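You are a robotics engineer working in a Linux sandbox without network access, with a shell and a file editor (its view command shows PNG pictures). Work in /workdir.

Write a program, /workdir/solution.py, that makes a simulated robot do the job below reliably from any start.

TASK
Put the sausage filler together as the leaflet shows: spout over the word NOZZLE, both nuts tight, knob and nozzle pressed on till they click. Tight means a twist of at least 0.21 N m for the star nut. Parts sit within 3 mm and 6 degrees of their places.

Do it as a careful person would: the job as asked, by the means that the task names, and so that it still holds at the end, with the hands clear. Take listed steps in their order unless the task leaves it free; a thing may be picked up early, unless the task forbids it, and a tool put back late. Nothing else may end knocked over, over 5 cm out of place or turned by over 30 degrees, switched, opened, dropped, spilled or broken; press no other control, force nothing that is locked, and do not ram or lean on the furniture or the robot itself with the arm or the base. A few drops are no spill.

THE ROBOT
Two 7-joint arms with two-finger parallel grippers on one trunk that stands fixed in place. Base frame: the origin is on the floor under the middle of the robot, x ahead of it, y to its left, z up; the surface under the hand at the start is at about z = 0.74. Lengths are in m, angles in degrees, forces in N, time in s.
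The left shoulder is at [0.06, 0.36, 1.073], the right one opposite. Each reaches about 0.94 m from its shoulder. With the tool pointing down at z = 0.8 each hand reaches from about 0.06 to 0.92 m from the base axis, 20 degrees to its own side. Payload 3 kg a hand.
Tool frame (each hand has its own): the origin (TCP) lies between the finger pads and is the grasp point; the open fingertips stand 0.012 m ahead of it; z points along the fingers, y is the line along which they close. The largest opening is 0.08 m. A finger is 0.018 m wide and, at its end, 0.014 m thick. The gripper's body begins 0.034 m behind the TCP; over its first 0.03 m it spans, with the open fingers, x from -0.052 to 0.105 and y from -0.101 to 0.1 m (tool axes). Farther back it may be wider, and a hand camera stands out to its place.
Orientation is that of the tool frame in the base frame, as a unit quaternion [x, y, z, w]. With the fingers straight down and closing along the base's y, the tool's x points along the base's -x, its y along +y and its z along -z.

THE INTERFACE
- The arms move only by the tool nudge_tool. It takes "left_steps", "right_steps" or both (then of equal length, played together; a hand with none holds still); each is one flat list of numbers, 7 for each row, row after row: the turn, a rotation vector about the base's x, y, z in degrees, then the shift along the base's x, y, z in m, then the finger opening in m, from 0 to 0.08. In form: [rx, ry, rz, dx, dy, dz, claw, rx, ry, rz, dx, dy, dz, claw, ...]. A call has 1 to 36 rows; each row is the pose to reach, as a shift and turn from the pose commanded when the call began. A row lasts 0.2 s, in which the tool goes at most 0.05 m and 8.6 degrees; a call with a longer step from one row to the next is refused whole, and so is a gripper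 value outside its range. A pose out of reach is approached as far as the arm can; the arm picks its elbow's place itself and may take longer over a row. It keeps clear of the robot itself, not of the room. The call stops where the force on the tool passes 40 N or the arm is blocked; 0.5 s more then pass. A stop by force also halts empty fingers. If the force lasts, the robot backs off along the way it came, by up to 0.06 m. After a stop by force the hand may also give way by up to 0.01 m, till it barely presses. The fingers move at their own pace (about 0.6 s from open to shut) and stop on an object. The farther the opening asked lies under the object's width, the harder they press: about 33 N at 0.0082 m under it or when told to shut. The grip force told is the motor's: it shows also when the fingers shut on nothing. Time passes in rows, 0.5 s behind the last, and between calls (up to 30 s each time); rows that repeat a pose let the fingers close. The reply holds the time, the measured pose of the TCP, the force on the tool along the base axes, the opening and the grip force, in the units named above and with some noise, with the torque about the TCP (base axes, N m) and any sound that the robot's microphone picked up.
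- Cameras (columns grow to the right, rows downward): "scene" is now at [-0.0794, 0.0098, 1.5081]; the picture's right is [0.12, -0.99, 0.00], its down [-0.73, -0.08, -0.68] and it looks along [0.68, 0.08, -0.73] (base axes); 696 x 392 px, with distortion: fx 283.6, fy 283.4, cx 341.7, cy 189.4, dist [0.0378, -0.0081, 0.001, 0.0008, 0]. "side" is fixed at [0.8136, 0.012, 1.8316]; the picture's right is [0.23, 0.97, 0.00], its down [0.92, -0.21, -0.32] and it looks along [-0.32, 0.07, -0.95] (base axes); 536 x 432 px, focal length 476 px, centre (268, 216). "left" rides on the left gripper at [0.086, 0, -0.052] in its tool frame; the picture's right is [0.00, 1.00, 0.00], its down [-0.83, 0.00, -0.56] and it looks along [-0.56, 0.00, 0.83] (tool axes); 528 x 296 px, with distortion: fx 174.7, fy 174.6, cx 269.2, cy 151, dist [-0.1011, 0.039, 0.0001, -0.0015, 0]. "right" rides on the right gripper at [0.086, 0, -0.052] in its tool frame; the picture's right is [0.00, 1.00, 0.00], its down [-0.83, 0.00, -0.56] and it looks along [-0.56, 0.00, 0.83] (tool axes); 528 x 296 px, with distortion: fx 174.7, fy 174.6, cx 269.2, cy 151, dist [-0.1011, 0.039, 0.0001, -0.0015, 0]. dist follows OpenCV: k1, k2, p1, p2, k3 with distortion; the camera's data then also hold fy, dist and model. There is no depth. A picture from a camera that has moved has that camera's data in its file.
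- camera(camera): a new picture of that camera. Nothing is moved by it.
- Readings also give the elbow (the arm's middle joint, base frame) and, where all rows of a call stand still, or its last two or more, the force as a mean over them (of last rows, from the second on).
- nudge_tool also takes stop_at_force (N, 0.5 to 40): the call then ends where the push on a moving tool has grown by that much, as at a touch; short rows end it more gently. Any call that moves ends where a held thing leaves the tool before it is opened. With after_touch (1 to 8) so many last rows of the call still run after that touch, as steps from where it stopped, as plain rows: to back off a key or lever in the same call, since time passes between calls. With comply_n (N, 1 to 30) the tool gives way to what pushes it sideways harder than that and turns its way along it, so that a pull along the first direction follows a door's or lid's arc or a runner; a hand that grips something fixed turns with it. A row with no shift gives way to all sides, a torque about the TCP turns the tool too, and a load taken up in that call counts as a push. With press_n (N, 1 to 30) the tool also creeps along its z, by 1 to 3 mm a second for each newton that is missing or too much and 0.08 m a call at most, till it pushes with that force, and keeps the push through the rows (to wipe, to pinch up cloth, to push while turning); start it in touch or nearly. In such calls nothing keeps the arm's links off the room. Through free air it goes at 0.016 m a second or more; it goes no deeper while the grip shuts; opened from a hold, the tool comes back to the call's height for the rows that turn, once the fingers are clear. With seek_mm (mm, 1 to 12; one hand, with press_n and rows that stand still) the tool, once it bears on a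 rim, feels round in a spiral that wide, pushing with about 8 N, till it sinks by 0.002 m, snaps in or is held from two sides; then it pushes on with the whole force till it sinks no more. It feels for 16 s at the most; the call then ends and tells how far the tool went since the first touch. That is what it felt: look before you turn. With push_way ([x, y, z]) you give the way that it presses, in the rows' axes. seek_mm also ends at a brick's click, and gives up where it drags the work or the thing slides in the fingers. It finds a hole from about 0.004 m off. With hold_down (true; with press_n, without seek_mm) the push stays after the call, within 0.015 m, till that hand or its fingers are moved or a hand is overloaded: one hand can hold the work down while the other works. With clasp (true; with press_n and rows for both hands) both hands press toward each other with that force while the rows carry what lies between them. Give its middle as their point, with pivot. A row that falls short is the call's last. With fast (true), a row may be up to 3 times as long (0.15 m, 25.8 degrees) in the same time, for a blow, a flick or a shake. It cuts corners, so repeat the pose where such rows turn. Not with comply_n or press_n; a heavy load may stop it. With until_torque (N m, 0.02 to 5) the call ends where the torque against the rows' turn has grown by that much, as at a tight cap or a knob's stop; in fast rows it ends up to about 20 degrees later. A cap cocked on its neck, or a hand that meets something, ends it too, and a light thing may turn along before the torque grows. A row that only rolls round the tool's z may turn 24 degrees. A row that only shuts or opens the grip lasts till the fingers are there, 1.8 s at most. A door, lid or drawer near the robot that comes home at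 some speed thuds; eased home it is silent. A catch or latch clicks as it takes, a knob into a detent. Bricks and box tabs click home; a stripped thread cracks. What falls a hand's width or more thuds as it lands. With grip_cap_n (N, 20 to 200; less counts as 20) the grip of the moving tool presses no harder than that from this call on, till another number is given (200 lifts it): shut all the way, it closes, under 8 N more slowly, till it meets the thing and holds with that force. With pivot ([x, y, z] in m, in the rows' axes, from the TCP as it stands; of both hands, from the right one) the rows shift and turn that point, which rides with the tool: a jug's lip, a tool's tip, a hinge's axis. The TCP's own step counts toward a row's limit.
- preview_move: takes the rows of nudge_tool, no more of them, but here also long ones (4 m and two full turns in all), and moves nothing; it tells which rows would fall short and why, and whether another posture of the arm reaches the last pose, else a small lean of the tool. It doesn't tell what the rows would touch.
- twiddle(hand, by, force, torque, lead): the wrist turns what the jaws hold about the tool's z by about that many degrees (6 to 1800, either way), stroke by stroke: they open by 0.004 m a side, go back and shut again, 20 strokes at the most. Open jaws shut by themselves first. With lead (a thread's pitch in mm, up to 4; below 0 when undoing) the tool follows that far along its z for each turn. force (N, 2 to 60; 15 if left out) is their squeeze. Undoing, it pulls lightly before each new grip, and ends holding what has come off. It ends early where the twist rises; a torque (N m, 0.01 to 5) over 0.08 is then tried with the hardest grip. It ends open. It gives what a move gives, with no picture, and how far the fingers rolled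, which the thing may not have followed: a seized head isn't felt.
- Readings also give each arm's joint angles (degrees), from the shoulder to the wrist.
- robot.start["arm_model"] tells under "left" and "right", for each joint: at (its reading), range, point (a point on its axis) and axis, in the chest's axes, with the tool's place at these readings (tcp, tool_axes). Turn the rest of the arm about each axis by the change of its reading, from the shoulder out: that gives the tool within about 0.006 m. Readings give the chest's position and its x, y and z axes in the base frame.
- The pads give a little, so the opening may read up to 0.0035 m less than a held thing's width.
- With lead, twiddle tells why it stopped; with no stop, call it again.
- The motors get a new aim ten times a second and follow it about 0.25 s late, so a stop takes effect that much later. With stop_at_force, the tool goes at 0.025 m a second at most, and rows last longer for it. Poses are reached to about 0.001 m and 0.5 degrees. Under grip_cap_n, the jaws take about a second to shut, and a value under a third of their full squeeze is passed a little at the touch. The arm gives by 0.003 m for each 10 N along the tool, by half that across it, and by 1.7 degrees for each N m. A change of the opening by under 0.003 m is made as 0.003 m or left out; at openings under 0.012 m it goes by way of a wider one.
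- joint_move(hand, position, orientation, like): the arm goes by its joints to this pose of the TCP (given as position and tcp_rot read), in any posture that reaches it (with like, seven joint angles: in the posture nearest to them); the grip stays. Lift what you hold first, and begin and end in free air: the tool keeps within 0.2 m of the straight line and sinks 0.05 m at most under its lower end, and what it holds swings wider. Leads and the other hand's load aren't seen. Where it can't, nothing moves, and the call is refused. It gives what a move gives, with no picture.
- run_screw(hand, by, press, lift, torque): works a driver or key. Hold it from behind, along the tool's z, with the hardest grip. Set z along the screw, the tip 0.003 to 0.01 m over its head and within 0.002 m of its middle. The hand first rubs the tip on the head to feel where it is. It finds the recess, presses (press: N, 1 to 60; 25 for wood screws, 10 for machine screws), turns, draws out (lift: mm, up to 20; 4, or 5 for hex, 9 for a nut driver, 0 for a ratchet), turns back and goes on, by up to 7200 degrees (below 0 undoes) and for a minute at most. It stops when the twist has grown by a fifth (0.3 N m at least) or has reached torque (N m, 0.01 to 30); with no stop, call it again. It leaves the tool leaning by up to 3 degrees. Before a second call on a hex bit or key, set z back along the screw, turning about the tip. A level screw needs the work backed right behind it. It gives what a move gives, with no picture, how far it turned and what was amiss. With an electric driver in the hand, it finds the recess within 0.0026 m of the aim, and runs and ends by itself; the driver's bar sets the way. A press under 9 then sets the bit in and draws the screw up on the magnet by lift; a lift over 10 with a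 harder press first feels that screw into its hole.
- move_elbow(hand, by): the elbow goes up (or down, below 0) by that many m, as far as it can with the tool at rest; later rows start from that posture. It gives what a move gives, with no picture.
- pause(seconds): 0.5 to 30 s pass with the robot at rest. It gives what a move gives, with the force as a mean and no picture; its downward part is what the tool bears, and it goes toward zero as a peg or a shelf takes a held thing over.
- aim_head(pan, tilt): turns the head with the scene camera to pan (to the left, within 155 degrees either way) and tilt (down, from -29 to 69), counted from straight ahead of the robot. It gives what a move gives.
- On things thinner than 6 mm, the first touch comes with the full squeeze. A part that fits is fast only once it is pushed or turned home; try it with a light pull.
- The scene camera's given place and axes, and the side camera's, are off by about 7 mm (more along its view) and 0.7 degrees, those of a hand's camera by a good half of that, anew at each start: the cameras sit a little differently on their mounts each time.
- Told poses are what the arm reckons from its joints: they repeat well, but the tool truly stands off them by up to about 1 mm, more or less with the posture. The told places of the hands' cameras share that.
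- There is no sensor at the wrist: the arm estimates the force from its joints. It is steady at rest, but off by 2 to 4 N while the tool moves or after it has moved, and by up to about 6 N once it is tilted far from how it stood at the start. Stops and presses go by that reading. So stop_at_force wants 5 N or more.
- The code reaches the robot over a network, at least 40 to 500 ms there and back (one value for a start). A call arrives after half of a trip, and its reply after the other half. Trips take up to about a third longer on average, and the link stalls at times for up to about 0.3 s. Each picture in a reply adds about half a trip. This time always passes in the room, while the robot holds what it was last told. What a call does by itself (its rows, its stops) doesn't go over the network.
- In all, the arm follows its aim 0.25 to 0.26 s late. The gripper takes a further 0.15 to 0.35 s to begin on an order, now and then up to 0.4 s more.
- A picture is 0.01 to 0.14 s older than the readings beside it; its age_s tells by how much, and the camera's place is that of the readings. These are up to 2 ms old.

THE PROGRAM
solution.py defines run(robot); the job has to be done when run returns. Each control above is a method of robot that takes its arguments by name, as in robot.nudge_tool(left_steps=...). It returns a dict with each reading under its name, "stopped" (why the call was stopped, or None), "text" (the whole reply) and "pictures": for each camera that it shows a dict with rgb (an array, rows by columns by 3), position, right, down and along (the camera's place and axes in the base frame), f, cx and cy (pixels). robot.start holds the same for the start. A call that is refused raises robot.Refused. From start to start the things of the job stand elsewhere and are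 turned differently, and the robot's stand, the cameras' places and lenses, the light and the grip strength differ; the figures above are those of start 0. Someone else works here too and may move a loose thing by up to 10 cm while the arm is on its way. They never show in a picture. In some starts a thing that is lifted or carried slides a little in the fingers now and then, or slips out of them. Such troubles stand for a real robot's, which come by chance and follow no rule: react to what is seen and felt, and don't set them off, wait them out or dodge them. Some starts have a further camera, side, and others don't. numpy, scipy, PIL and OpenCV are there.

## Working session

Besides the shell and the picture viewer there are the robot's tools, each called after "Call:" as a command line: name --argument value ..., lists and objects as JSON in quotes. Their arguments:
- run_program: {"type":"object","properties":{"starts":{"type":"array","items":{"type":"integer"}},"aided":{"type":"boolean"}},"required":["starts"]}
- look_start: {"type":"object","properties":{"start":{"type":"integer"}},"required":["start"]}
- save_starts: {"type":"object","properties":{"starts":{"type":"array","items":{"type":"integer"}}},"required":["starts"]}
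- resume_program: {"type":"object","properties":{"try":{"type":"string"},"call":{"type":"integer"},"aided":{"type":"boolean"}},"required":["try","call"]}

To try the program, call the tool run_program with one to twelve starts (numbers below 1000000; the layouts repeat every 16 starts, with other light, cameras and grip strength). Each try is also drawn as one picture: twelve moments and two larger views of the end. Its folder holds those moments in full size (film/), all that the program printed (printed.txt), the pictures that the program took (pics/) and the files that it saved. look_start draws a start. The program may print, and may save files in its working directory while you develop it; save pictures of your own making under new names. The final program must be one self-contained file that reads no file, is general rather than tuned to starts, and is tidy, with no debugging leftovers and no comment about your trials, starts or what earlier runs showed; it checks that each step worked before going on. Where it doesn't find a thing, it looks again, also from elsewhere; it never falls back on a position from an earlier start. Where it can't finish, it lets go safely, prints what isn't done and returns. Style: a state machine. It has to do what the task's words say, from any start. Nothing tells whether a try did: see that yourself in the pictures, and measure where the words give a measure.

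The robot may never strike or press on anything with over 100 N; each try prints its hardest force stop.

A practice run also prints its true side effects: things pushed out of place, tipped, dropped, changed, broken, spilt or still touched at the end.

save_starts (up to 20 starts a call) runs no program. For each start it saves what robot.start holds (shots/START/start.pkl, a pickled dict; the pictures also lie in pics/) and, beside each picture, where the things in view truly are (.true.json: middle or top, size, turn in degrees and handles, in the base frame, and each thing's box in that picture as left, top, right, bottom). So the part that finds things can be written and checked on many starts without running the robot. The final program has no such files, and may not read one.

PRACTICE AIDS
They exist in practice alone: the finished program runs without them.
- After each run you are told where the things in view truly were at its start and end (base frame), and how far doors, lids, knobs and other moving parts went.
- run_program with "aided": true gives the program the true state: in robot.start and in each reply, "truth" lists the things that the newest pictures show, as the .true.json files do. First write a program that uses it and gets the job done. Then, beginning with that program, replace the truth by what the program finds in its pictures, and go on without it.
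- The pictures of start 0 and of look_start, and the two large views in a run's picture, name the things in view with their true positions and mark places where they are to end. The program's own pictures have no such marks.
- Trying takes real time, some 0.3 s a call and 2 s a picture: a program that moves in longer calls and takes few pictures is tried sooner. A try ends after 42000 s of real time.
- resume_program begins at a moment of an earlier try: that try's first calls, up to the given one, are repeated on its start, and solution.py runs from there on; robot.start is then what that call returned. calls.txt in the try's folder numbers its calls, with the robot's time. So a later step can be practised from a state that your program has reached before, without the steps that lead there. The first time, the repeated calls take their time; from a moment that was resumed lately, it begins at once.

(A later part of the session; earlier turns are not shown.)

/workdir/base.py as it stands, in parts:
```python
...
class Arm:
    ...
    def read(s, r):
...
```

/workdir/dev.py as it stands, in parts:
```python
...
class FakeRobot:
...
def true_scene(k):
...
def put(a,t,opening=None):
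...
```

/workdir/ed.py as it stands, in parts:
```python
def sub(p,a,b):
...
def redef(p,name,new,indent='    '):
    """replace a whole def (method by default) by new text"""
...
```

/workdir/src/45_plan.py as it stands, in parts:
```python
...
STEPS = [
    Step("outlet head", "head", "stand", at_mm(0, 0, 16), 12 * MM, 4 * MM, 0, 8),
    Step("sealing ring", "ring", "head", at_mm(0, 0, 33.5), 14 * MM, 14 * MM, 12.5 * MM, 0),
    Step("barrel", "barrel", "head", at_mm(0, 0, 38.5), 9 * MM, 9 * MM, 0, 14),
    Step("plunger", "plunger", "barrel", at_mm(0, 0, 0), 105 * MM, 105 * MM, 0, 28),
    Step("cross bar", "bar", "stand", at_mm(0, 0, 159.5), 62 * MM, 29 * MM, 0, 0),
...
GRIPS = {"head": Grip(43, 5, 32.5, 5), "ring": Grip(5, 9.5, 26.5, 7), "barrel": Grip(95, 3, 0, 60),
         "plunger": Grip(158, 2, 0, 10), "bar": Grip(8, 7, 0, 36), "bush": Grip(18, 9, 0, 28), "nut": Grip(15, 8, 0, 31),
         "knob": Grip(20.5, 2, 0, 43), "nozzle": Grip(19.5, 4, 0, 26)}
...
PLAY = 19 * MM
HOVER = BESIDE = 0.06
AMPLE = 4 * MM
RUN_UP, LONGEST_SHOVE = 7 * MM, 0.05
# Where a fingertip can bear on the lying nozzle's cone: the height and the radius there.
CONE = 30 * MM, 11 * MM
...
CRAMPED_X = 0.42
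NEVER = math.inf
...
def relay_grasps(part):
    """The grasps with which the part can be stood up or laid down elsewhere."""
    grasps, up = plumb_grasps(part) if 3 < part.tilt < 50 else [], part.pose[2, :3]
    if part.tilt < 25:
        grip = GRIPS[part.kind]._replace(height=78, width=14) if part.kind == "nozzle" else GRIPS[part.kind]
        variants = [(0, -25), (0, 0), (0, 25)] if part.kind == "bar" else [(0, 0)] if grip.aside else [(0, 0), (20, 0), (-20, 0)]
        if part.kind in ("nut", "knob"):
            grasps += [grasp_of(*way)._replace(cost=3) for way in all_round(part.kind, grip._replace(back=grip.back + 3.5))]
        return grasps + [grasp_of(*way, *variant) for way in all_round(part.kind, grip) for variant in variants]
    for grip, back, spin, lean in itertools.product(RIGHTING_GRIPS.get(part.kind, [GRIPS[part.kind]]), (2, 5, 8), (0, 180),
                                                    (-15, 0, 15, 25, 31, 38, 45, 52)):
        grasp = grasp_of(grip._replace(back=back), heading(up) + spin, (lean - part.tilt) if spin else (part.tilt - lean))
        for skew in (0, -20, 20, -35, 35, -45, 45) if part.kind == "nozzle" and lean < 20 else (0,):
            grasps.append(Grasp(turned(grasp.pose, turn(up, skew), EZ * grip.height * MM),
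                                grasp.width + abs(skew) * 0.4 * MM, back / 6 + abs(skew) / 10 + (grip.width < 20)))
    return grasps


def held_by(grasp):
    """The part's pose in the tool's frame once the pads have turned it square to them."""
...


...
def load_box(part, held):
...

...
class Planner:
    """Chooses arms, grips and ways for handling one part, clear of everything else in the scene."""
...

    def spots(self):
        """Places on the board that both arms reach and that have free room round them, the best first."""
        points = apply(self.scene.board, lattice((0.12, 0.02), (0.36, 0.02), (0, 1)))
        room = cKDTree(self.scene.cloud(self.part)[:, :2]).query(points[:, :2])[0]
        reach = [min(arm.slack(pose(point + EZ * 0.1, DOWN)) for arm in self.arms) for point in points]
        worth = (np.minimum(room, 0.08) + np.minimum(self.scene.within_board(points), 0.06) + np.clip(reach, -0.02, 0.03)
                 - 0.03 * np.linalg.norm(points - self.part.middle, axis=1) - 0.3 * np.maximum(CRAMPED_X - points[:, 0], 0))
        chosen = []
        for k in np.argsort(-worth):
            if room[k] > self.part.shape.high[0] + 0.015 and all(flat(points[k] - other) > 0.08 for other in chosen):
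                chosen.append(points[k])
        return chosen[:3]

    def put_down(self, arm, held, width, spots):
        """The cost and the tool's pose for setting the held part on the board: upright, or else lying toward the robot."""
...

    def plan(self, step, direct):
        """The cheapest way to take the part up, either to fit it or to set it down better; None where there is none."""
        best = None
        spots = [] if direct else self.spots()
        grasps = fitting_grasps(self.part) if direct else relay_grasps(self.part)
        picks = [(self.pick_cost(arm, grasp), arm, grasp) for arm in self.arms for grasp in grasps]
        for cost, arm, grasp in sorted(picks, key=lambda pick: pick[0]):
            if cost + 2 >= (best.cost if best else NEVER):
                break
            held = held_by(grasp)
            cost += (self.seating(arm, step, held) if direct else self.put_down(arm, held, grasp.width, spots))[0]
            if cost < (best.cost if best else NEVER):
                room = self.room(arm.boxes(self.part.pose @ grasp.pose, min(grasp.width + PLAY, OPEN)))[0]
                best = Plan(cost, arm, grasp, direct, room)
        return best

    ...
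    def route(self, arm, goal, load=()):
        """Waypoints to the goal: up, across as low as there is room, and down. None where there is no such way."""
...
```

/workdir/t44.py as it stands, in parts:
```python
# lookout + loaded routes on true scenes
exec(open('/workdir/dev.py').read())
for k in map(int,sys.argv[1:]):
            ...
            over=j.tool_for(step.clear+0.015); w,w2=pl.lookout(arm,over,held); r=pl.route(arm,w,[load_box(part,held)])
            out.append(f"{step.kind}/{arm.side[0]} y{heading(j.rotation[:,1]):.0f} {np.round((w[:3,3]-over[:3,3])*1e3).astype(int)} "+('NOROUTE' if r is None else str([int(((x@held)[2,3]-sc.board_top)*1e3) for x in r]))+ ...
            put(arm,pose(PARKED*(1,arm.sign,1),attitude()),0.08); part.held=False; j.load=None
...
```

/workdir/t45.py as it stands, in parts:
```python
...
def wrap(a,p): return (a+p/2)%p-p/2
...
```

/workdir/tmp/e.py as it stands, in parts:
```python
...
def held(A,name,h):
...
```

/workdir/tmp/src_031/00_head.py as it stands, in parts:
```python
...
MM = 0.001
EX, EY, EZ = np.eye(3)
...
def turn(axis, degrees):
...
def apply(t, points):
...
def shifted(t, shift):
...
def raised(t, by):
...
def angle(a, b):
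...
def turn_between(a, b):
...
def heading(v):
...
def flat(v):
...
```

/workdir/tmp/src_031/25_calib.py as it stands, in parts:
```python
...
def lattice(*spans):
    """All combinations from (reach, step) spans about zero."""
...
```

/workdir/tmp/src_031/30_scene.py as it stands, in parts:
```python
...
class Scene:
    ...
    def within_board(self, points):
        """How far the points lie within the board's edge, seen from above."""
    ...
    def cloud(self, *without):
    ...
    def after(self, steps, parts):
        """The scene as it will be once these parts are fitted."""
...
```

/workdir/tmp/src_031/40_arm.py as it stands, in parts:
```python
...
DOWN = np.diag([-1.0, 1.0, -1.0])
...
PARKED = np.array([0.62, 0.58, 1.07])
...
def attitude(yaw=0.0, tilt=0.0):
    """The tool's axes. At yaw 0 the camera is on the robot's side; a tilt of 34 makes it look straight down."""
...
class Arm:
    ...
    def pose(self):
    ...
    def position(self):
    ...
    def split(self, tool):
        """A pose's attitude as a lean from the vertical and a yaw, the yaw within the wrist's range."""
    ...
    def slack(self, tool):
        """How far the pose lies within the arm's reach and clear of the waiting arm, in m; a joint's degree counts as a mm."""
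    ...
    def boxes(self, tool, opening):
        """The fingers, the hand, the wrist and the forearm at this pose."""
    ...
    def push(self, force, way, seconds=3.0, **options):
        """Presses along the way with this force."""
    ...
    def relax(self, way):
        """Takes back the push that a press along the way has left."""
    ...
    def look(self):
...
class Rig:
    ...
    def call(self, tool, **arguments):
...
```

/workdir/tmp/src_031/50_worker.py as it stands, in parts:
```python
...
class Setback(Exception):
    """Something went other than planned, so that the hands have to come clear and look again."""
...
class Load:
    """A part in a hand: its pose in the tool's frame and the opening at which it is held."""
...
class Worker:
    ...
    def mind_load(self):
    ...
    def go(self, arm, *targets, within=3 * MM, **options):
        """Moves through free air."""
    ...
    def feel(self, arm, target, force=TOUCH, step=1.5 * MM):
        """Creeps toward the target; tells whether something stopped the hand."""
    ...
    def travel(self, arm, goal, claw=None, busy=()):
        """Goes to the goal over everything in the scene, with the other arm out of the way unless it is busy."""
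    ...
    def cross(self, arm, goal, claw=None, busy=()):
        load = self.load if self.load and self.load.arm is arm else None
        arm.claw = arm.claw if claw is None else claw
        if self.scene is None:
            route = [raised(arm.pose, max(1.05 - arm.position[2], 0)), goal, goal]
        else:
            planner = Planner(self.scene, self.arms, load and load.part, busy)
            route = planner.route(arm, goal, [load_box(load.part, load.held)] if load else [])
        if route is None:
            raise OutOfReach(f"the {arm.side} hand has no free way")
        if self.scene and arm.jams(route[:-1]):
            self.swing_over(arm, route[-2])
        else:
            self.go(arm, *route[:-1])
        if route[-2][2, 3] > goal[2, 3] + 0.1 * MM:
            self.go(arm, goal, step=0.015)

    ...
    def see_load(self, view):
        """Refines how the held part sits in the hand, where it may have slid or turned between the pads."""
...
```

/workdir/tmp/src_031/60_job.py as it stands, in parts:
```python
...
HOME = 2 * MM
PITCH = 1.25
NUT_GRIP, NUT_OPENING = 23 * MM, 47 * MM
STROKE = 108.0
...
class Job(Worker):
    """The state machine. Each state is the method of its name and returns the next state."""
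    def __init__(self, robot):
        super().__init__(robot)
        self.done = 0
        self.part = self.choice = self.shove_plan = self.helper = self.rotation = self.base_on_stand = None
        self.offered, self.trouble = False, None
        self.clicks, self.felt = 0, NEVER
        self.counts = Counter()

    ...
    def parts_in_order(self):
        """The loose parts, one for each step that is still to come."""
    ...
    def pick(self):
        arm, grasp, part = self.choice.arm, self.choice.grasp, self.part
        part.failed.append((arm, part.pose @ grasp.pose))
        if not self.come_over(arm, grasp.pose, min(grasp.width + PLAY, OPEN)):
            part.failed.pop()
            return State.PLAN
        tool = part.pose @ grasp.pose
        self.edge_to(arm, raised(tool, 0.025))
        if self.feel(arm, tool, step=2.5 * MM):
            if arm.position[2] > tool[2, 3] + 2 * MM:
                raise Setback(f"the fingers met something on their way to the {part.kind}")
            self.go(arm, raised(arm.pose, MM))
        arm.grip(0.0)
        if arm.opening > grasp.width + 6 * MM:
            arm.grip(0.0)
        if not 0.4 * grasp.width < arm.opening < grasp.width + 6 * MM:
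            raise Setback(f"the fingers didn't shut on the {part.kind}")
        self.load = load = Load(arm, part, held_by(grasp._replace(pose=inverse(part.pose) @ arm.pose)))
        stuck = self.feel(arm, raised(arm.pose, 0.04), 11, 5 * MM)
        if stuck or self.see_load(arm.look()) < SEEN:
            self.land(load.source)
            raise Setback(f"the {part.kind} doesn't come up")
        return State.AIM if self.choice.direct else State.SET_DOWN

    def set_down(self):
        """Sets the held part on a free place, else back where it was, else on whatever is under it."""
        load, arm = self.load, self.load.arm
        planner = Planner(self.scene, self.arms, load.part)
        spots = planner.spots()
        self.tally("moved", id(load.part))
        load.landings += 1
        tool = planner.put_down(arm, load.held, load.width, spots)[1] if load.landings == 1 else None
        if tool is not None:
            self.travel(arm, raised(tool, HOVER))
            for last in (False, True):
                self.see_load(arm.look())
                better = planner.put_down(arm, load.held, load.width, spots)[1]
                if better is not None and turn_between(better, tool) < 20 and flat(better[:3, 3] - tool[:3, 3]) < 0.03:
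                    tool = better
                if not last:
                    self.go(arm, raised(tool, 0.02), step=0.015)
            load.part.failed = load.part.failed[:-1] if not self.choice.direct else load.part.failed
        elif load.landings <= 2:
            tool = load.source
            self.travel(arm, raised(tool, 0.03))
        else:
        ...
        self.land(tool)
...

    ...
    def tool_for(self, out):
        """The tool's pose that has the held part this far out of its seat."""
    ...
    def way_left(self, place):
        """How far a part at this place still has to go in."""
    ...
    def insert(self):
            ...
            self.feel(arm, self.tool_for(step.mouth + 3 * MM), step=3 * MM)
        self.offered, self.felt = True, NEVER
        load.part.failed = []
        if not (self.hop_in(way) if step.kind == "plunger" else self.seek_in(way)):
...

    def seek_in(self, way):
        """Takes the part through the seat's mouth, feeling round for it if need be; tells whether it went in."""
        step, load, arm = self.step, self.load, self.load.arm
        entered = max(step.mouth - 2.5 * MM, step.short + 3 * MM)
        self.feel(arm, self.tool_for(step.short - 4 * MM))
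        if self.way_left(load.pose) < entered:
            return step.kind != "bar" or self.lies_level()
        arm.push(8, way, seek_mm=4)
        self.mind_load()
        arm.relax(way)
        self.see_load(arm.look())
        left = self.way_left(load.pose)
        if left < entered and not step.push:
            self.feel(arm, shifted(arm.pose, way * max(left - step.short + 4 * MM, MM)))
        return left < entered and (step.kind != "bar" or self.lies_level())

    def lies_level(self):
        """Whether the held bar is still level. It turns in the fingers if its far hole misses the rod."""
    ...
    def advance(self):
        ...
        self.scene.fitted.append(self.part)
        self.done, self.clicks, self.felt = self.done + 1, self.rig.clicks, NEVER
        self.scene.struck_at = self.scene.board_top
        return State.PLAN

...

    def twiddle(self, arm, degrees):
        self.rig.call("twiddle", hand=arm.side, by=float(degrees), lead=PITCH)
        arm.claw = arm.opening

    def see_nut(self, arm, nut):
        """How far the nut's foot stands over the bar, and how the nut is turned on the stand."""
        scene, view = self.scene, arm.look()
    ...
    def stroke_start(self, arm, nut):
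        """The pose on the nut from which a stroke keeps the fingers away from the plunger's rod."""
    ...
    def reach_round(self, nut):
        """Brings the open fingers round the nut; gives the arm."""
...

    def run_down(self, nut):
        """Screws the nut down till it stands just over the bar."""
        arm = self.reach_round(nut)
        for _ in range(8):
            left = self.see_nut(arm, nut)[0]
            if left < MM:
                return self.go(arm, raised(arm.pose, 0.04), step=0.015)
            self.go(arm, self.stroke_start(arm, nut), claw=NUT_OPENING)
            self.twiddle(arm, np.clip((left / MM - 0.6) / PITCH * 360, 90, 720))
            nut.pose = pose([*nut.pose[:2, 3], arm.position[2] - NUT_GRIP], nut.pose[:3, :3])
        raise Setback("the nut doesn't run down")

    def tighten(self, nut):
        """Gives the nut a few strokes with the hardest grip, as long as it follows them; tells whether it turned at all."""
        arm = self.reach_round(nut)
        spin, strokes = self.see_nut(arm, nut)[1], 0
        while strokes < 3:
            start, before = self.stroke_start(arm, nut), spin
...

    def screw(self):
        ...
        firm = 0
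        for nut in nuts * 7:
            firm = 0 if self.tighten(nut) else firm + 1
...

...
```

```bash
cd /workdir; for s in 29 38; do echo == $s; awk '/== PICK step2/{p=1} /== PLAN step3/{p=0} p' runs/031_start$s/log.txt | grep -v -E "^  (stand|base)" | cut -c1-210 | awk '/== RECOVER/{c++} {print} c>=(s==29?1:3){exit}' s=$s | head -75 | grep -v "camera"; done
```

```text
== 29
== PICK step2 barrel left direct=False cost10.4 room50 lean38 w60
#183 t328 nud l  p[509.1 583.7 949. ] F[1.0, 0.7, 0.0] w0.0792  
  follow barrel [0.51, 0.51] [511.6 487.4 770.5] ax[-0.031  1.     0.   ] yaw-86.2 
#185 t330 nud l  p[509.9 584.1 831.2] F[-1.7, 0.9, -0.1] w0.0792  
  follow barrel [0.42, 0.42] [511.5 487.9 770.5] ax[-0.033  0.999 -0.   ] yaw90.4 
#187 t332 nud l  p[508.8 584.2 797.5] F[-2.7, 0.3, 1.2] w0.0792  
  follow barrel [0.39, 0.46] [511.3 488.1 770.5] ax[-0.033  0.999 -0.   ] yaw91.9 
#189 t334 nud l stop_at_force=10 p[509.  585.  796.7] F[-2.8, -0.6, 1.6] w0.0792  
#190 t335 nud l stop_at_force=10 p[508.9 584.  797.2] F[-2.7, -0.3, 1.0] w0.0792  
#191 t338 nud l stop_at_force=7.0 p[508.6 585.  771.8] F[0.2, 0.9, -0.8] w0.0792  
#192 t340 nud l  p[508.6 584.9 771.9] F[-0.2, 0.4, -0.4] w0.0587  
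#193 t343 nud l stop_at_force=11 p[508.9 585.  812.3] F[-2.4, -0.6, -4.5] w0.0587  
  load 0.53 [-75.5  -0.1  61.1] ax[ 0.79   0.002 -0.613] yaw-179.5 
== SET_DOWN step2 barrel
#196 t348 nud l  p[530.3 471.9 858.8] F[-1.5, 0.2, -2.1] w0.0  stopped in row 12 (left hand): the held thing left the tool; the commanded pose is now the measured one
!! SETBACK the barrel slipped out of the fingers
== RECOVER step2 barrel
== 38
== PICK step2 barrel left direct=False cost10.1 room50 lean31 w60
#166 t286 nud l  p[775.1 454.6 949.9] F[-0.2, -0.4, -1.6] w0.0799  
  follow barrel [0.44, 0.44] [871.7 455.9 770.4] ax[-1.    -0.014  0.   ] yaw-8.5 
#168 t288 nud l  p[774.8 454.1 832. ] F[-0.4, 0.1, 0.5] w0.0799  
  follow barrel [0.44, 0.44] [870.9 456.3 770.4] ax[-1.    -0.019 -0.   ] yaw-175.0 
#170 t290 nud l  p[774.1 454.7 796.9] F[-0.5, 1.0, -0.3] w0.0799  
  follow barrel [0.48, 0.54] [871.2 456.4 770.4] ax[-1.   -0.02 -0.  ] yaw-177.2 
#172 t291 nud l stop_at_force=10 p[775.  454.5 796.8] F[-0.7, 0.3, -0.5] w0.0799  
#173 t292 nud l stop_at_force=10 p[774.  454.6 797.8] F[-0.3, 0.5, 0.0] w0.0799  
#174 t295 nud l stop_at_force=7.0 p[774.4 454.8 771.8] F[-0.3, -0.9, 0.1] w0.0799  
#175 t297 nud l  p[774.3 454.3 771.9] F[-0.8, -1.0, -0.1] w0.0588  
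#176 t300 nud l stop_at_force=11 p[774.8 454.5 811.6] F[0.7, 0.4, -2.8] w0.0588  
  load 0.56 [-82.1   0.3  51.8] ax[ 0.857 -0.003 -0.516] yaw179.2 
== SET_DOWN step2 barrel
#179 t305 nud l  p[701.1 353.5 916.2] F[-0.2, 0.6, -0.1] w0.0  stopped in row 16 (left hand): the held thing left the tool; the commanded pose is now the measured one
!! SETBACK the barrel slipped out of the fingers
== RECOVER step2 barrel
#180 t308 nud l stop_at_force=15 p[700.9 353.4 961.6] F[-1.4, 0.6, -0.9] w0.0  
== PLAN step2 after call 180
== SEARCH step2 barrel
#182 t311 nud l  p[728.  352.1 887. ] F[-1.0, 0.6, 0.9] w0.0799  
#185 t314 nud l  p[728.9 336.2 887.3] F[0.6, 0.0, -0.5] w0.0799  
#188 t320 nud l  p[742.3 360.4 887.5] F[-0.4, -1.1, 0.6] w0.0799  
#191 t326 nud l  p[741.5 334.2 917.6] F[-0.5, -0.3, -0.2] w0.0799  
#192 t327 nud l  p[742.4 327.6 917.3] F[-1.1, 0.4, 0.5] w0.0799  
#193 t328 nud l  p[741.7 328.1 888.1] F[-0.8, -0.5, 0.7] w0.0799  
#196 t335 nud l  p[803.6 423.5 945.9] F[0.2, 0.2, 0.1] w0.0799  
#197 t337 nud l  p[803.5 425.  886.2] F[1.4, 1.3, -0.2] w0.0799  
#200 t340 nud l  p[803.9 407.7 885.2] F[0.3, 0.4, 0.1] w0.0799  
#203 t345 nud l  p[818.1 432.6 885.3] F[-1.2, -1.3, 0.2] w0.0799  
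  closely barrel True 0.39 [870.1 425.3 770.4] ax[-0.984 -0.176  0.   ] yaw-18.7 
== PLAN step2 after call 204
== PICK step2 barrel left direct=False cost13.1 room39 lean31 w60
#206 t353 nud l  p[775.2 408.2 949.3] F[-0.2, -0.3, 1.6] w0.0799  
  follow barrel [0.47, 0.46] [869.9 425.2 770.4] ax[-0.985 -0.172  0.   ] yaw9.1 
#208 t355 nud l  p[774.5 409.3 832.1] F[-0.2, 0.2, -0.3] w0.0799  
  follow barrel [0.5, 0.5] [869.9 425.5 770.4] ax[-0.985 -0.172  0.   ] yaw8.3 
#210 t357 nud l  p[774.7 408.  797.3] F[-0.2, -1.2, 0.4] w0.0799  
  follow barrel [0.58, 0.57] [869.6 425.6 770.4] ax[-0.985 -0.173  0.   ] yaw8.2 
#212 t358 nud l stop_at_force=10 p[774.6 409.5 796.4] F[0.2, -0.8, 1.3] w0.0799  
#213 t359 nud l stop_at_force=10 p[774.7 407.9 797.3] F[0.7, -0.7, 0.7] w0.0799  
#214 t362 nud l stop_at_force=7.0 p[774.5 409.  771.7] F[-0.5, 0.0, 0.9] w0.0799  
#215 t364 nud l  p[774.4 409.5 771.8] F[-0.5, 0.0, 0.2] w0.059  
#216 t366 nud l stop_at_force=11 p[774.5 409.3 811.7] F[-0.9, 0.8, -0.9] w0.0571  
  load 0.41 [-56.3  -0.2  82.9] ax[ 0.697 -0.007 -0.717] yaw179.7 
== SET_DOWN step2 barrel
#219 t369 nud l  p[756.2 386.  854.1] F[1.1, 0.7, 0.4] w0.0  stopped in row 6 (left hand): the held thing left the tool; the commanded pose is now the measured one
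!! SETBACK the barrel slipped out of the fingers
== RECOVER step2 barrel
#220 t372 nud l stop_at_force=15 p[756.5 385.7 899.2] F[0.4, -0.1, -0.8] w0.0  
== PLAN step2 after call 220
== SEARCH step2 barrel
#222 t376 nud l  p[780.6 400.4 887.2] F[0.2, 0.1, 1.0] w0.0799  
#225 t379 nud l  p[795.2 407.9 888.1] F[-0.8, -1.1, 0.8] w0.0799  
#228 t386 nud l  p[786.9 379.3 895.1] F[-0.4, 0.4, 1.5] w0.0799  
#229 t387 nud l  p[786.9 377.2 888.1] F[0.0, -0.2, -0.1] w0.0799  
#232 t389 nud l  p[795.3 421.9 943.9] F[-0.8, 0.6, -0.5] w0.0799  
```

View /workdir/runs/031_start29/film.png

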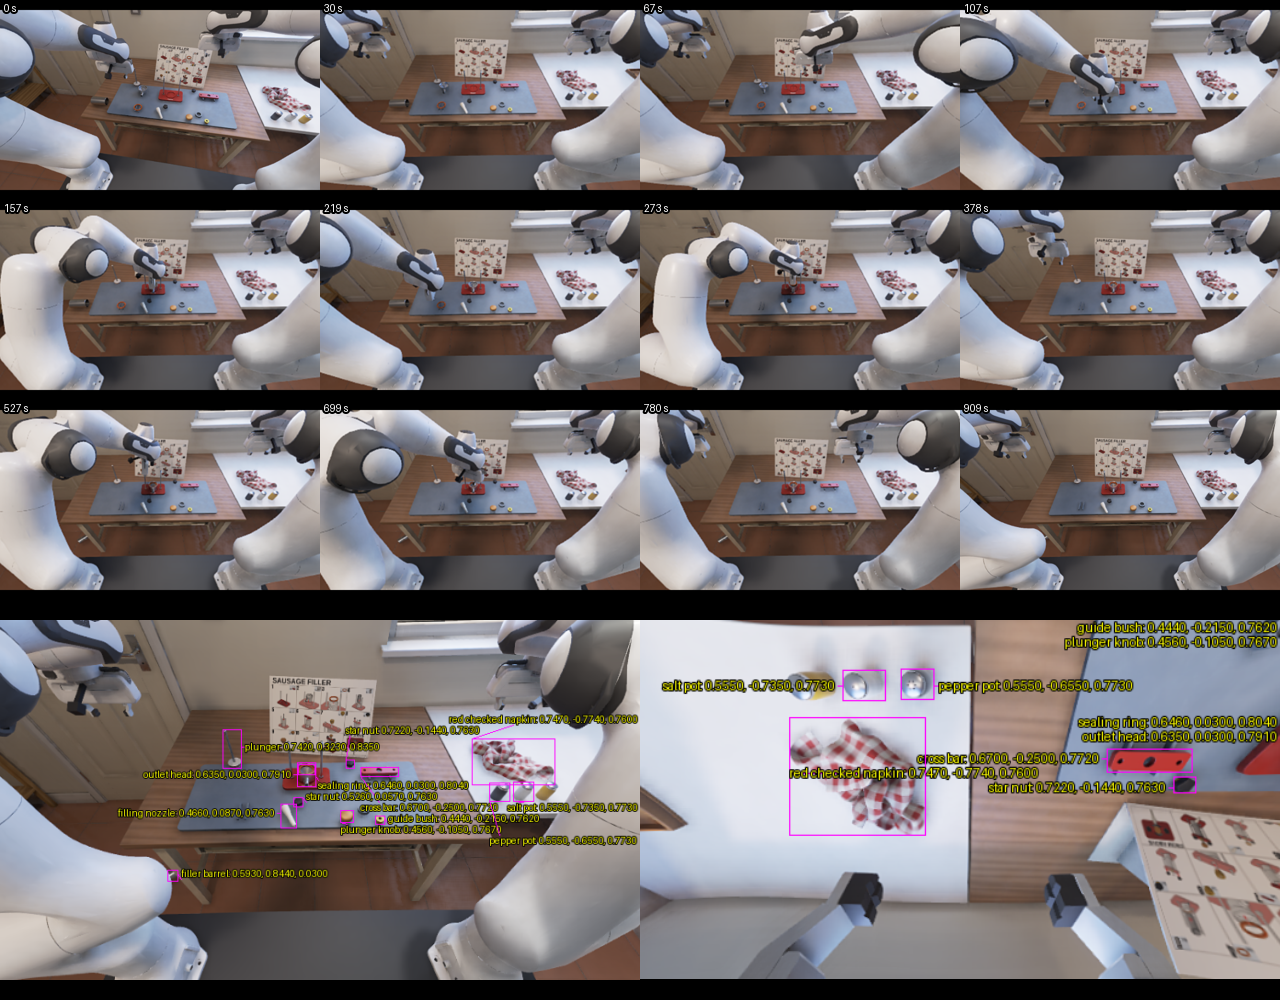

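```bash
cd /workdir; export OMP_NUM_THREADS=1; sed -n 1,109p src/00_head.py | grep -n -A3 -E "^def |^[A-Z]" | grep -v "^--" | cut -c1-150 | head -120; grep -n "rolled" runs/031_start28/calls.txt | head -3; python3 - <<'E'
import pickle,glob
print(open('/workdir/runs/031_start28/calls.txt').read().split('\n')[456][:300])
E
```

```text
3:Lengths are in metres and angles in degrees; a pose is a 4 x 4 matrix in the base frame.
4:Every part has its own frame: the origin in the middle of its foot, z along its axis.
5-"""
6-import copy
7-import itertools
17:MM = 0.001
18:EX, EY, EZ = np.eye(3)
19-
20-
21-# ---------------------------------------------------------------- geometry
23:def unit(v):
24-    v = np.asarray(v, float)
25-    return v / np.maximum(np.linalg.norm(v, axis=-1, keepdims=True), 1e-12)
26-
28:def turn(axis, degrees):
29-    return Rotation.from_rotvec(unit(axis) * math.radians(degrees)).as_matrix()
30-
31-
32:def rotvec(matrix):
33-    return Rotation.from_matrix(matrix).as_rotvec()
34-
35-
36:def pose(position=(0, 0, 0), rotation=None):
37-    out = np.eye(4)
38-    out[:3, 3] = position
39-    if rotation is not None:
44:def rigid(t):
45-    """The pose without the rounding errors that its rotation has gathered."""
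46-    return pose(t[:3, 3], Rotation.from_matrix(t[:3, :3]).as_matrix())
47-
49:def inverse(t):
50-    return pose(-t[:3, :3].T @ t[:3, 3], t[:3, :3].T)
51-
52-
53:def apply(t, points):
54-    return np.asarray(points, float) @ t[:3, :3].T + t[:3, 3]
55-
56-
57:def shifted(t, shift):
58-    return pose(t[:3, 3] + shift, t[:3, :3])
59-
60-
61:def raised(t, by):
62-    return shifted(t, EZ * by)
63-
64-
65:def turned(t, rotation, about):
66-    return pose(about + rotation @ (t[:3, 3] - about), rotation @ t[:3, :3])
67-
68-
69:def spun(t, degrees):
70-    """The pose turned about its own z."""
71-    return t @ pose(rotation=turn(EZ, degrees))
72-
74:def angle(a, b):
75-    return math.degrees(math.acos(np.clip(unit(a) @ unit(b), -1, 1)))
76-
77-
78:def turn_between(a, b):
79-    return math.degrees(np.linalg.norm(rotvec(a[:3, :3] @ b[:3, :3].T)))
80-
81-
82:def swing(a, b):
83-    """The shortest rotation that takes direction a to direction b."""
84-    axis = np.cross(a, b)
85-    if np.linalg.norm(axis) < 1e-9:
90:def frame_of(y, z):
91-    return np.array([np.cross(y, z), y, z]).T
92-
93-
94:def heading(v):
95-    return math.degrees(math.atan2(v[1], v[0]))
96-
97-
98:def level(degrees):
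99-    return np.array([math.cos(math.radians(degrees)), math.sin(math.radians(degrees)), 0.0])
100-
101-
102:def wrap(degrees, period=360.0):
103-    return (degrees + period / 2) % period - period / 2
104-
105-
106:def flat(v):
107-    return math.hypot(v[0], v[1])
108-
109-
457 851.1 s twiddle
```

```bash
cd /workdir; export OMP_NUM_THREADS=1; python3 - <<'E'
from ed import *
sub('60','''PITCH = 1.25
''','''# The rods' pitch in mm, and the way from where a nut takes their thread down to the bar.
PITCH, THREAD = 1.25, 7.6 * MM
''')
sub('60','''        self.clicks, self.felt = 0, NEVER
        self.counts''','''        self.clicks, self.felt, self.thread = 0, NEVER, THREAD
        self.counts''')
sub('60','''        self.offered, self.felt = True, NEVER
        load.part''','''        self.offered, self.felt, self.thread = True, NEVER, THREAD
        load.part''')
sub('60','''        self.done, self.clicks, self.felt = self.done + 1, self.rig.clicks, NEVER
''','''        self.done, self.clicks, self.felt, self.thread = self.done + 1, self.rig.clicks, NEVER, THREAD
''')
redef('60','twiddle','''    def twiddle(self, arm, degrees):
        """Turns the nut lightly and keeps count of the way that it has left."""
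        reply = self.rig.call("twiddle", hand=arm.side, by=float(degrees), lead=PITCH)
        self.thread = 0.0 if reply["stopped"] else self.thread - degrees / 360 * PITCH * MM
        arm.claw = arm.opening
''')
redef('60','run_down','''    def run_down(self, nut):
        """Screws the nut down to just over the bar. The count of its turns tells that more finely than a picture does."""
        arm = self.reach_round(nut)
        for _ in range(8):
            seen = self.see_nut(arm, nut)[0]
            if abs(seen - self.thread) > 2.5 * MM:
                self.thread = seen
            if self.thread < 1.2 * MM:
                return self.go(arm, raised(arm.pose, 0.04), step=0.015)
            self.go(arm, self.stroke_start(arm, nut), claw=NUT_OPENING)
            self.twiddle(arm, min((self.thread / MM - 0.9) / PITCH * 360, 720))
            nut.pose = pose([*nut.pose[:2, 3], arm.position[2] - NUT_GRIP], nut.pose[:3, :3])
        raise Setback("the nut doesn't run down")
''')
sub('60','while strokes < 3:','while strokes < 2:')
sub('60','Gives the nut a few strokes','Gives the nut two strokes')
sub('60','for nut in nuts * 7:','for nut in nuts * 9:')
redef('60','seek_in','''    def seek_in(self, way):
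        """Takes the part through the seat's mouth, feeling round for it if need be; tells whether it went in."""
        step, load, arm = self.step, self.load, self.load.arm
        entered = max(step.mouth - 2.5 * MM, step.short + 3 * MM)
        self.feel(arm, self.tool_for(step.short - 4 * MM))
        if self.way_left(load.pose) > entered:
            arm.push(8, way, seek_mm=4)
            self.mind_load()
            arm.relax(way)
            self.see_load(arm.look())
        left = self.way_left(load.pose)
        if step.short + 2 * MM < left < entered and not step.push:
            self.feel(arm, shifted(arm.pose, way * (left - step.short + 4 * MM)))
        return left < entered and (step.kind != "bar" or self.lies_level())
''')
# low carry
sub('45','HOVER = BESIDE = 0.06\n','HOVER = BESIDE = 0.06\n# How high a part is carried where nothing is in its way.\nLOW = 0.025\n')
sub('45','''    def plan(self, step, direct):''','''    def untipped(self, arm, tool, held):
        """The pose low over a part's new place from which tipping alone leads to the tool's; None if that is no gain."""
        yaw = turn(EZ, heading(tool[:3, 1]) - heading(arm.pose[:3, 1]))
        before = pose(tool[:3, 3], yaw @ arm.pose[:3, :3])
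        before = raised(before, self.scene.board_top + LOW - apply(before @ held, self.part.shape.cloud)[:, 2].min())
        room = min(self.room(arm.boxes(before, arm.opening) + [load_box(self.part, before @ held)]))
        return before if turn_between(before, tool) > 30 and room > 0.01 and arm.slack(before) > 0.01 else None

    def plan(self, step, direct):''')
sub('45','RIGHTING_GRIPS.get(part.kind, [GRIPS[part.kind]]), (2, 5, 8), (0, 180),','RIGHTING_GRIPS.get(part.kind, [GRIPS[part.kind]]), (-2, 2, 5, 8), (0, 180),')
sub('60','''            self.travel(arm, raised(tool, HOVER))
            for last in (False, True):''','''            for waypoint in (planner.untipped(arm, tool, load.held), raised(tool, LOW)):
                if waypoint is not None:
                    self.travel(arm, waypoint)
            for last in (False, True):''')
sub('60','self.go(arm, raised(tool, 0.02), step=0.015)\n            load.part.failed','self.go(arm, raised(tool, 0.015), step=0.015)\n            load.part.failed')
sub('60','stuck = self.feel(arm, raised(arm.pose, 0.04), 11, 5 * MM)','stuck = self.feel(arm, raised(arm.pose, LOW), 11, 5 * MM)')
sub('50','''            self.go(arm, *route[:-1])
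''','''            self.go(arm, *route[:-1], step=0.025 if load else 0.04)
''')
E
grep -n "def jams" -A3 src/40_arm.py; grep -n "raised(arm.pose, LOW)" -B3 -A6 src/60_job.py
```

```text
156:    def jams(self, targets):
157-        """Whether a joint would come to its end on setting out through the targets."""
158-        return "at its end" in self.rig.call("preview_move", **self.rows(self.stretch(self.path(targets))))["text"]
159-
224-        if not 0.4 * grasp.width < arm.opening < grasp.width + 6 * MM:
225-            raise Setback(f"the fingers didn't shut on the {part.kind}")
226-        self.load = load = Load(arm, part, held_by(grasp._replace(pose=inverse(part.pose) @ arm.pose)))
227:        stuck = self.feel(arm, raised(arm.pose, LOW), 11, 5 * MM)
228-        if stuck or self.see_load(arm.look()) < SEEN:
229-            self.land(load.source)
230-            raise Setback(f"the {part.kind} doesn't come up")
231-        return State.AIM if self.choice.direct else State.SET_DOWN
232-
233-    def set_down(self):
```

```bash
cd /workdir; export OMP_NUM_THREADS=1; cat > t46.py <<'E'
# relays of lying parts on true scenes
exec(open('/workdir/dev.py').read())
for k in map(int,sys.argv[1:]):
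    sc,rig=true_scene(k); j=Job(FakeRobot(k)); j.scene=sc
    for a in j.arms: put(a,pose(PARKED*(1,a.sign,1),attitude()),0.08)
    for part in list(sc.loose):
        if part.tilt<25 or part.kind=='nozzle': continue
        t=time.time(); plan=Planner(sc,j.arms,part).plan(None,False)
        if not plan: print(k,part.kind,'no plan'); continue
        arm=plan.arm; held=held_by(plan.grasp); put(arm,raised(part.pose@plan.grasp.pose,LOW),plan.grasp.width); arm.claw=0
        j.load=Load(arm,part,held); pl=Planner(sc,j.arms,part); tool=pl.put_down(arm,held,plan.grasp.width,pl.spots())[1]
        print(k,part.kind,arm.side,'from',np.round(part.middle,3),'held',np.round(held[:3,3]*1e3),'to',np.round(tool[:3,3],3),f'{time.time()-t:.1f}s')
        for w in (pl.untipped(arm,tool,held),raised(tool,LOW)):
            if w is None: print('   none'); continue
            r=pl.route(arm,w,[load_box(part,held)])
            print('   ','NOROUTE' if r is None else [(int((apply(x@held,part.shape.cloud)[:,2].min()-sc.board_top)*1e3),int(angle((x@held)[:3,2],EZ))) for x in r]); put(arm,w,plan.grasp.width)
        put(arm,pose(PARKED*(1,arm.sign,1),attitude()),0.08); part.held=False; j.load=None
E
time python3 t46.py 6 13 14 2 5 7 10
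```

```text
6 barrel left from [0.819 0.456 0.768] held [-83.  -0.  49.] to [0.525 0.129 0.848] 2.2s
   none
    [(30, 91), (28, 88), (67, 85), (75, 80), (97, 75), (104, 69), (95, 63), (117, 56), (215, 48), (201, 17), (112, 8), (115, 0), (25, 0)]
6 nut right from [ 0.591 -0.316  0.754] held [-13.   0.  16.] to [ 0.51  -0.189  0.772] 6.0s
   none
    [(30, 89), (28, 79), (42, 72), (43, 36), (28, 25), (31, 6), (24, 6)]
13 barrel left from [0.511 0.54  0.767] held [75. -0. 56.] to [0.546 0.168 0.845] 3.7s
   none
    [(30, 90), (34, 82), (23, 75), (42, 67), (33, 60), (39, 52), (27, 37), (38, 30), (39, 0), (25, 0)]
14 barrel left from [0.762 0.375 0.767] held [-82.  -0.  50.] to [ 0.533 -0.133  0.848] 2.8s
   none
    [(165, 90), (145, 77), (191, 67), (184, 62), (207, 56), (226, 43), (216, 22), (201, 15), (52, 7), (40, 0), (25, 0)]
2 bush right from [ 0.61  -0.385  0.753] held [15.  0.  8.] to [ 0.35  -0.111  0.773] 2.1s
   none
    [(45, 89), (45, 89), (60, 89), (60, 89), (135, 89), (165, 89), (165, 89), (135, 89), (135, 89), (25, 89)]
5 nut left from [ 0.314 -0.306  0.752] held [-13.  -0.   9.] to [0.446 0.252 0.769] 5.9s
    [(34, 60), (49, 60), (49, 60), (124, 60), (154, 60), (184, 60), (184, 60), (124, 60), (124, 60), (49, 60), (34, 60), (34, 60), (25, 60)]
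    [(40, 60), (38, 29), (23, 19), (25, 8), (25, 8)]
7 knob right from [ 0.41  -0.291  0.757] held [-18.   0.   8.] to [ 0.483 -0.271  0.771] 7.7s
    [(38, 59), (38, 59), (25, 59)]
    [(40, 59), (37, 7), (25, 7)]
10 nut right from [ 0.606 -0.21   0.753] held [ 4.  0. 19.] to [0.355 0.047 0.772] 5.9s
   none
    [(64, 61), (62, 20), (32, 10), (33, 0), (25, 0)]
real	0m38.968s
user	0m38.816s
sys	0m0.060s
```

```bash
cd /workdir; export OMP_NUM_THREADS=1; python3 - <<'E'
from ed import *
sub('t46.py','''        t=time.time(); plan=''','''        n=[s.kind for s in STEPS].index(part.kind); j.done=0; j.scene=sc0; P=j.parts_in_order(); sc=j.scene=sc0.after(STEPS[:n],P[:n])
        t=time.time(); plan=''')
sub('t46.py','j.scene=sc\n','j.scene=sc0=sc\n')
sub('t46.py','''            if w is None: print('   none'); continue''','''            if w is None:
                b=pose(tool[:3,3],turn(EZ,heading(tool[:3,1])-heading(arm.pose[:3,1]))@arm.pose[:3,:3]); b=raised(b,sc.board_top+LOW-apply(b@held,part.shape.cloud)[:,2].min())
                print('   none: turn',round(turn_between(b,tool)),'room',np.round(pl.room(arm.boxes(b,arm.opening)),3),np.round(pl.room([load_box(part,b@held)]),3),'slack',round(arm.slack(b),3),'axis',np.round((b@held)[:3,2],2)); continue''')
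E
time python3 t46.py 6 13 14 2 5 10
```

```text
6 barrel left from [0.819 0.456 0.768] held [-83.  -0.  49.] to [0.525 0.109 0.848] 2.5s
   none: turn 92 room [-0.012  0.042] [0.019 0.025] slack 0.088 axis [ 0.    1.   -0.03]
    [(30, 91), (28, 89), (38, 85), (32, 81), (99, 77), (121, 71), (114, 65), (121, 59), (189, 52), (212, 45), (201, 15), (112, 7), (115, 0), (25, 0)]
6 nut right from [ 0.591 -0.316  0.754] held [-13.  -0.  13.] to [ 0.528 -0.229  0.771] 5.4s
   none: turn 83 room [0.05  0.029] [0.05  0.025] slack 0.003 axis [-1.   -0.    0.01]
    [(30, 89), (28, 79), (42, 72), (43, 36), (28, 25), (30, 6), (24, 6)]
13 barrel left from [0.511 0.54  0.767] held [75. -0. 56.] to [0.585 0.189 0.845] 3.3s
   none: turn 90 room [-0.001  0.038] [0.045 0.025] slack 0.092 axis [-0.5  -0.87 -0.01]
    [(30, 90), (45, 58), (30, 42), (39, 34), (36, 8), (25, 0), (25, 0)]
14 barrel left from [0.762 0.375 0.767] held [-82.  -0.  50.] to [0.556 0.209 0.848] 1.9s
   none: turn 91 room [0.021 0.042] [0.05  0.025] slack 0.006 axis [-0.87 -0.5  -0.02]
    [(30, 90), (77, 81), (38, 52), (44, 42), (40, 0), (24, 0)]
2 bush right from [ 0.61  -0.385  0.753] held [14.  0.  1.] to [0.532 0.109 0.77 ] 2.3s
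   none: turn 0 room [0.02 0.03] [0.05  0.025] slack 0.062 axis [-1.  0.  0.]
    [(30, 89), (44, 91), (44, 94), (119, 96), (164, 102), (164, 104), (194, 104), (194, 94), (149, 91), (150, 89), (24, 89)]
5 nut left from [ 0.314 -0.306  0.752] held [-13.  -0.   9.] to [ 0.405 -0.032  0.769] 7.3s
   none: turn 52 room [0.009 0.03 ] [0.05 0.02] slack 0.134 axis [0.44 0.76 0.49]
    [(34, 60), (34, 62), (49, 63), (48, 62), (63, 60), (63, 53), (49, 49), (49, 43), (33, 36), (34, 8), (25, 8)]
10 nut right from [ 0.606 -0.21   0.753] held [ 4.  0. 19.] to [ 0.535 -0.032  0.772] 8.2s
   none: turn 61 room [-0.014  0.029] [0.046 0.02 ] slack 0.052 axis [0.44 0.76 0.48]
    [(64, 61), (63, 47), (32, 40), (33, 0), (25, 0)]
real	0m33.629s
user	0m33.458s
sys	0m0.080s
```

```bash
cd /workdir; export OMP_NUM_THREADS=1; python3 - <<'E'
from ed import *
redef('45','untipped','''    def untipped(self, arm, tool, held):
        """A pose that has the held part low over its new place, still lying as it was taken up; None if there is none."""
        yaw = wrap(heading(tool[:3, 1]) - heading(arm.pose[:3, 1]))
        for share in (1, 0.5, 0) if angle((arm.pose @ held)[:3, 2], (tool @ held)[:3, 2]) > 30 else ():
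            before = pose(tool[:3, 3], turn(EZ, yaw * share) @ arm.pose[:3, :3])
            before = raised(before, self.scene.board_top + LOW - apply(before @ held, self.part.shape.cloud)[:, 2].min())
            if min(*self.room(arm.boxes(before, arm.opening) + [load_box(self.part, before @ held)]), arm.slack(before)) > 0.01:
                return before
        return None
''')
redef('45','spots','''    def spots(self):
        """Places on the board with free room round them, the best first. The nozzle may have to change hands there."""
        points = apply(self.scene.board, lattice((0.12, 0.02), (0.36, 0.02), (0, 1)))
        room = cKDTree(self.scene.cloud(self.part)[:, :2]).query(points[:, :2])[0]
        needed, per_metre = (min, 0.03) if self.part.kind == "nozzle" else (max, 0.08)
        reach = [needed(arm.slack(pose(point + EZ * 0.1, DOWN)) for arm in self.arms) for point in points]
        worth = (np.minimum(room, 0.08) + np.minimum(self.scene.within_board(points), 0.08) + np.clip(reach, -0.02, 0.03)
                 - per_metre * np.linalg.norm(points - self.part.middle, axis=1) - 0.3 * np.maximum(CRAMPED_X - points[:, 0], 0))
        chosen = []
        for k in np.argsort(-worth):
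            if room[k] > self.part.shape.high[0] + 0.015 and all(flat(points[k] - other) > 0.08 for other in chosen):
                chosen.append(points[k])
        return chosen[:4]
''')
sub('45','np.minimum(self.scene.within_board(points), 0.08)','np.minimum(self.scene.within_board(points), 0.06)')
E
time python3 t46.py 6 13 14 2 5 7 10
```

```text
6 barrel left from [0.819 0.456 0.768] held [-83.  -0.  49.] to [0.606 0.47  0.848] 2.1s
    [(30, 91), (30, 91), (25, 91)]
    [(40, 91), (43, 61), (32, 50), (38, 40), (35, 0), (25, 0)]
6 nut right from [ 0.591 -0.316  0.754] held [-13.  -0.  13.] to [ 0.568 -0.229  0.771] 5.9s
    [(30, 89), (30, 89), (25, 89)]
    [(25, 89), (38, 79), (38, 16), (24, 6), (24, 6)]
13 barrel left from [0.511 0.54  0.767] held [75. -0. 56.] to [0.506 0.388 0.845] 3.0s
    [(30, 90), (30, 90), (25, 90)]
    [(40, 90), (43, 60), (32, 50), (39, 40), (34, 0), (25, 0)]
14 barrel left from [0.762 0.375 0.767] held [-82.  -0.  50.] to [0.635 0.367 0.848] 1.7s
    [(30, 90), (73, 88), (70, 87), (26, 87), (30, 90), (25, 90)]
    [(40, 90), (42, 60), (31, 50), (38, 40), (35, 0), (24, 0)]
2 bush right from [ 0.61  -0.385  0.753] held [14.  0.  1.] to [0.532 0.109 0.77 ] 2.3s
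    [(30, 89), (44, 91), (44, 94), (119, 96), (164, 102), (164, 104), (194, 104), (194, 94), (149, 91), (150, 89), (25, 89)]
    [(25, 89), (24, 89), (24, 89)]
5 nut left from [ 0.314 -0.306  0.752] held [-13.  -0.   9.] to [ 0.405 -0.032  0.769] 8.9s
    [(34, 60), (49, 60), (49, 60), (79, 60), (79, 60), (25, 60)]
    [(40, 60), (99, 52), (114, 46), (113, 32), (38, 24), (39, 16), (25, 8), (25, 8)]
7 knob right from [ 0.41  -0.291  0.757] held [-18.   0.   8.] to [ 0.483 -0.292  0.771] 12.0s
    [(38, 59), (38, 59), (25, 59)]
    [(40, 59), (37, 7), (25, 7)]
10 nut right from [ 0.606 -0.21   0.753] held [ 4.  0. 19.] to [ 0.535 -0.032  0.772] 8.1s
   none: turn 61 room [-0.014  0.029] [0.046 0.02 ] slack 0.052 axis [0.44 0.76 0.48]
    [(64, 61), (63, 47), (32, 40), (33, 0), (25, 0)]
real	0m46.195s
user	0m46.108s
sys	0m0.060s
```

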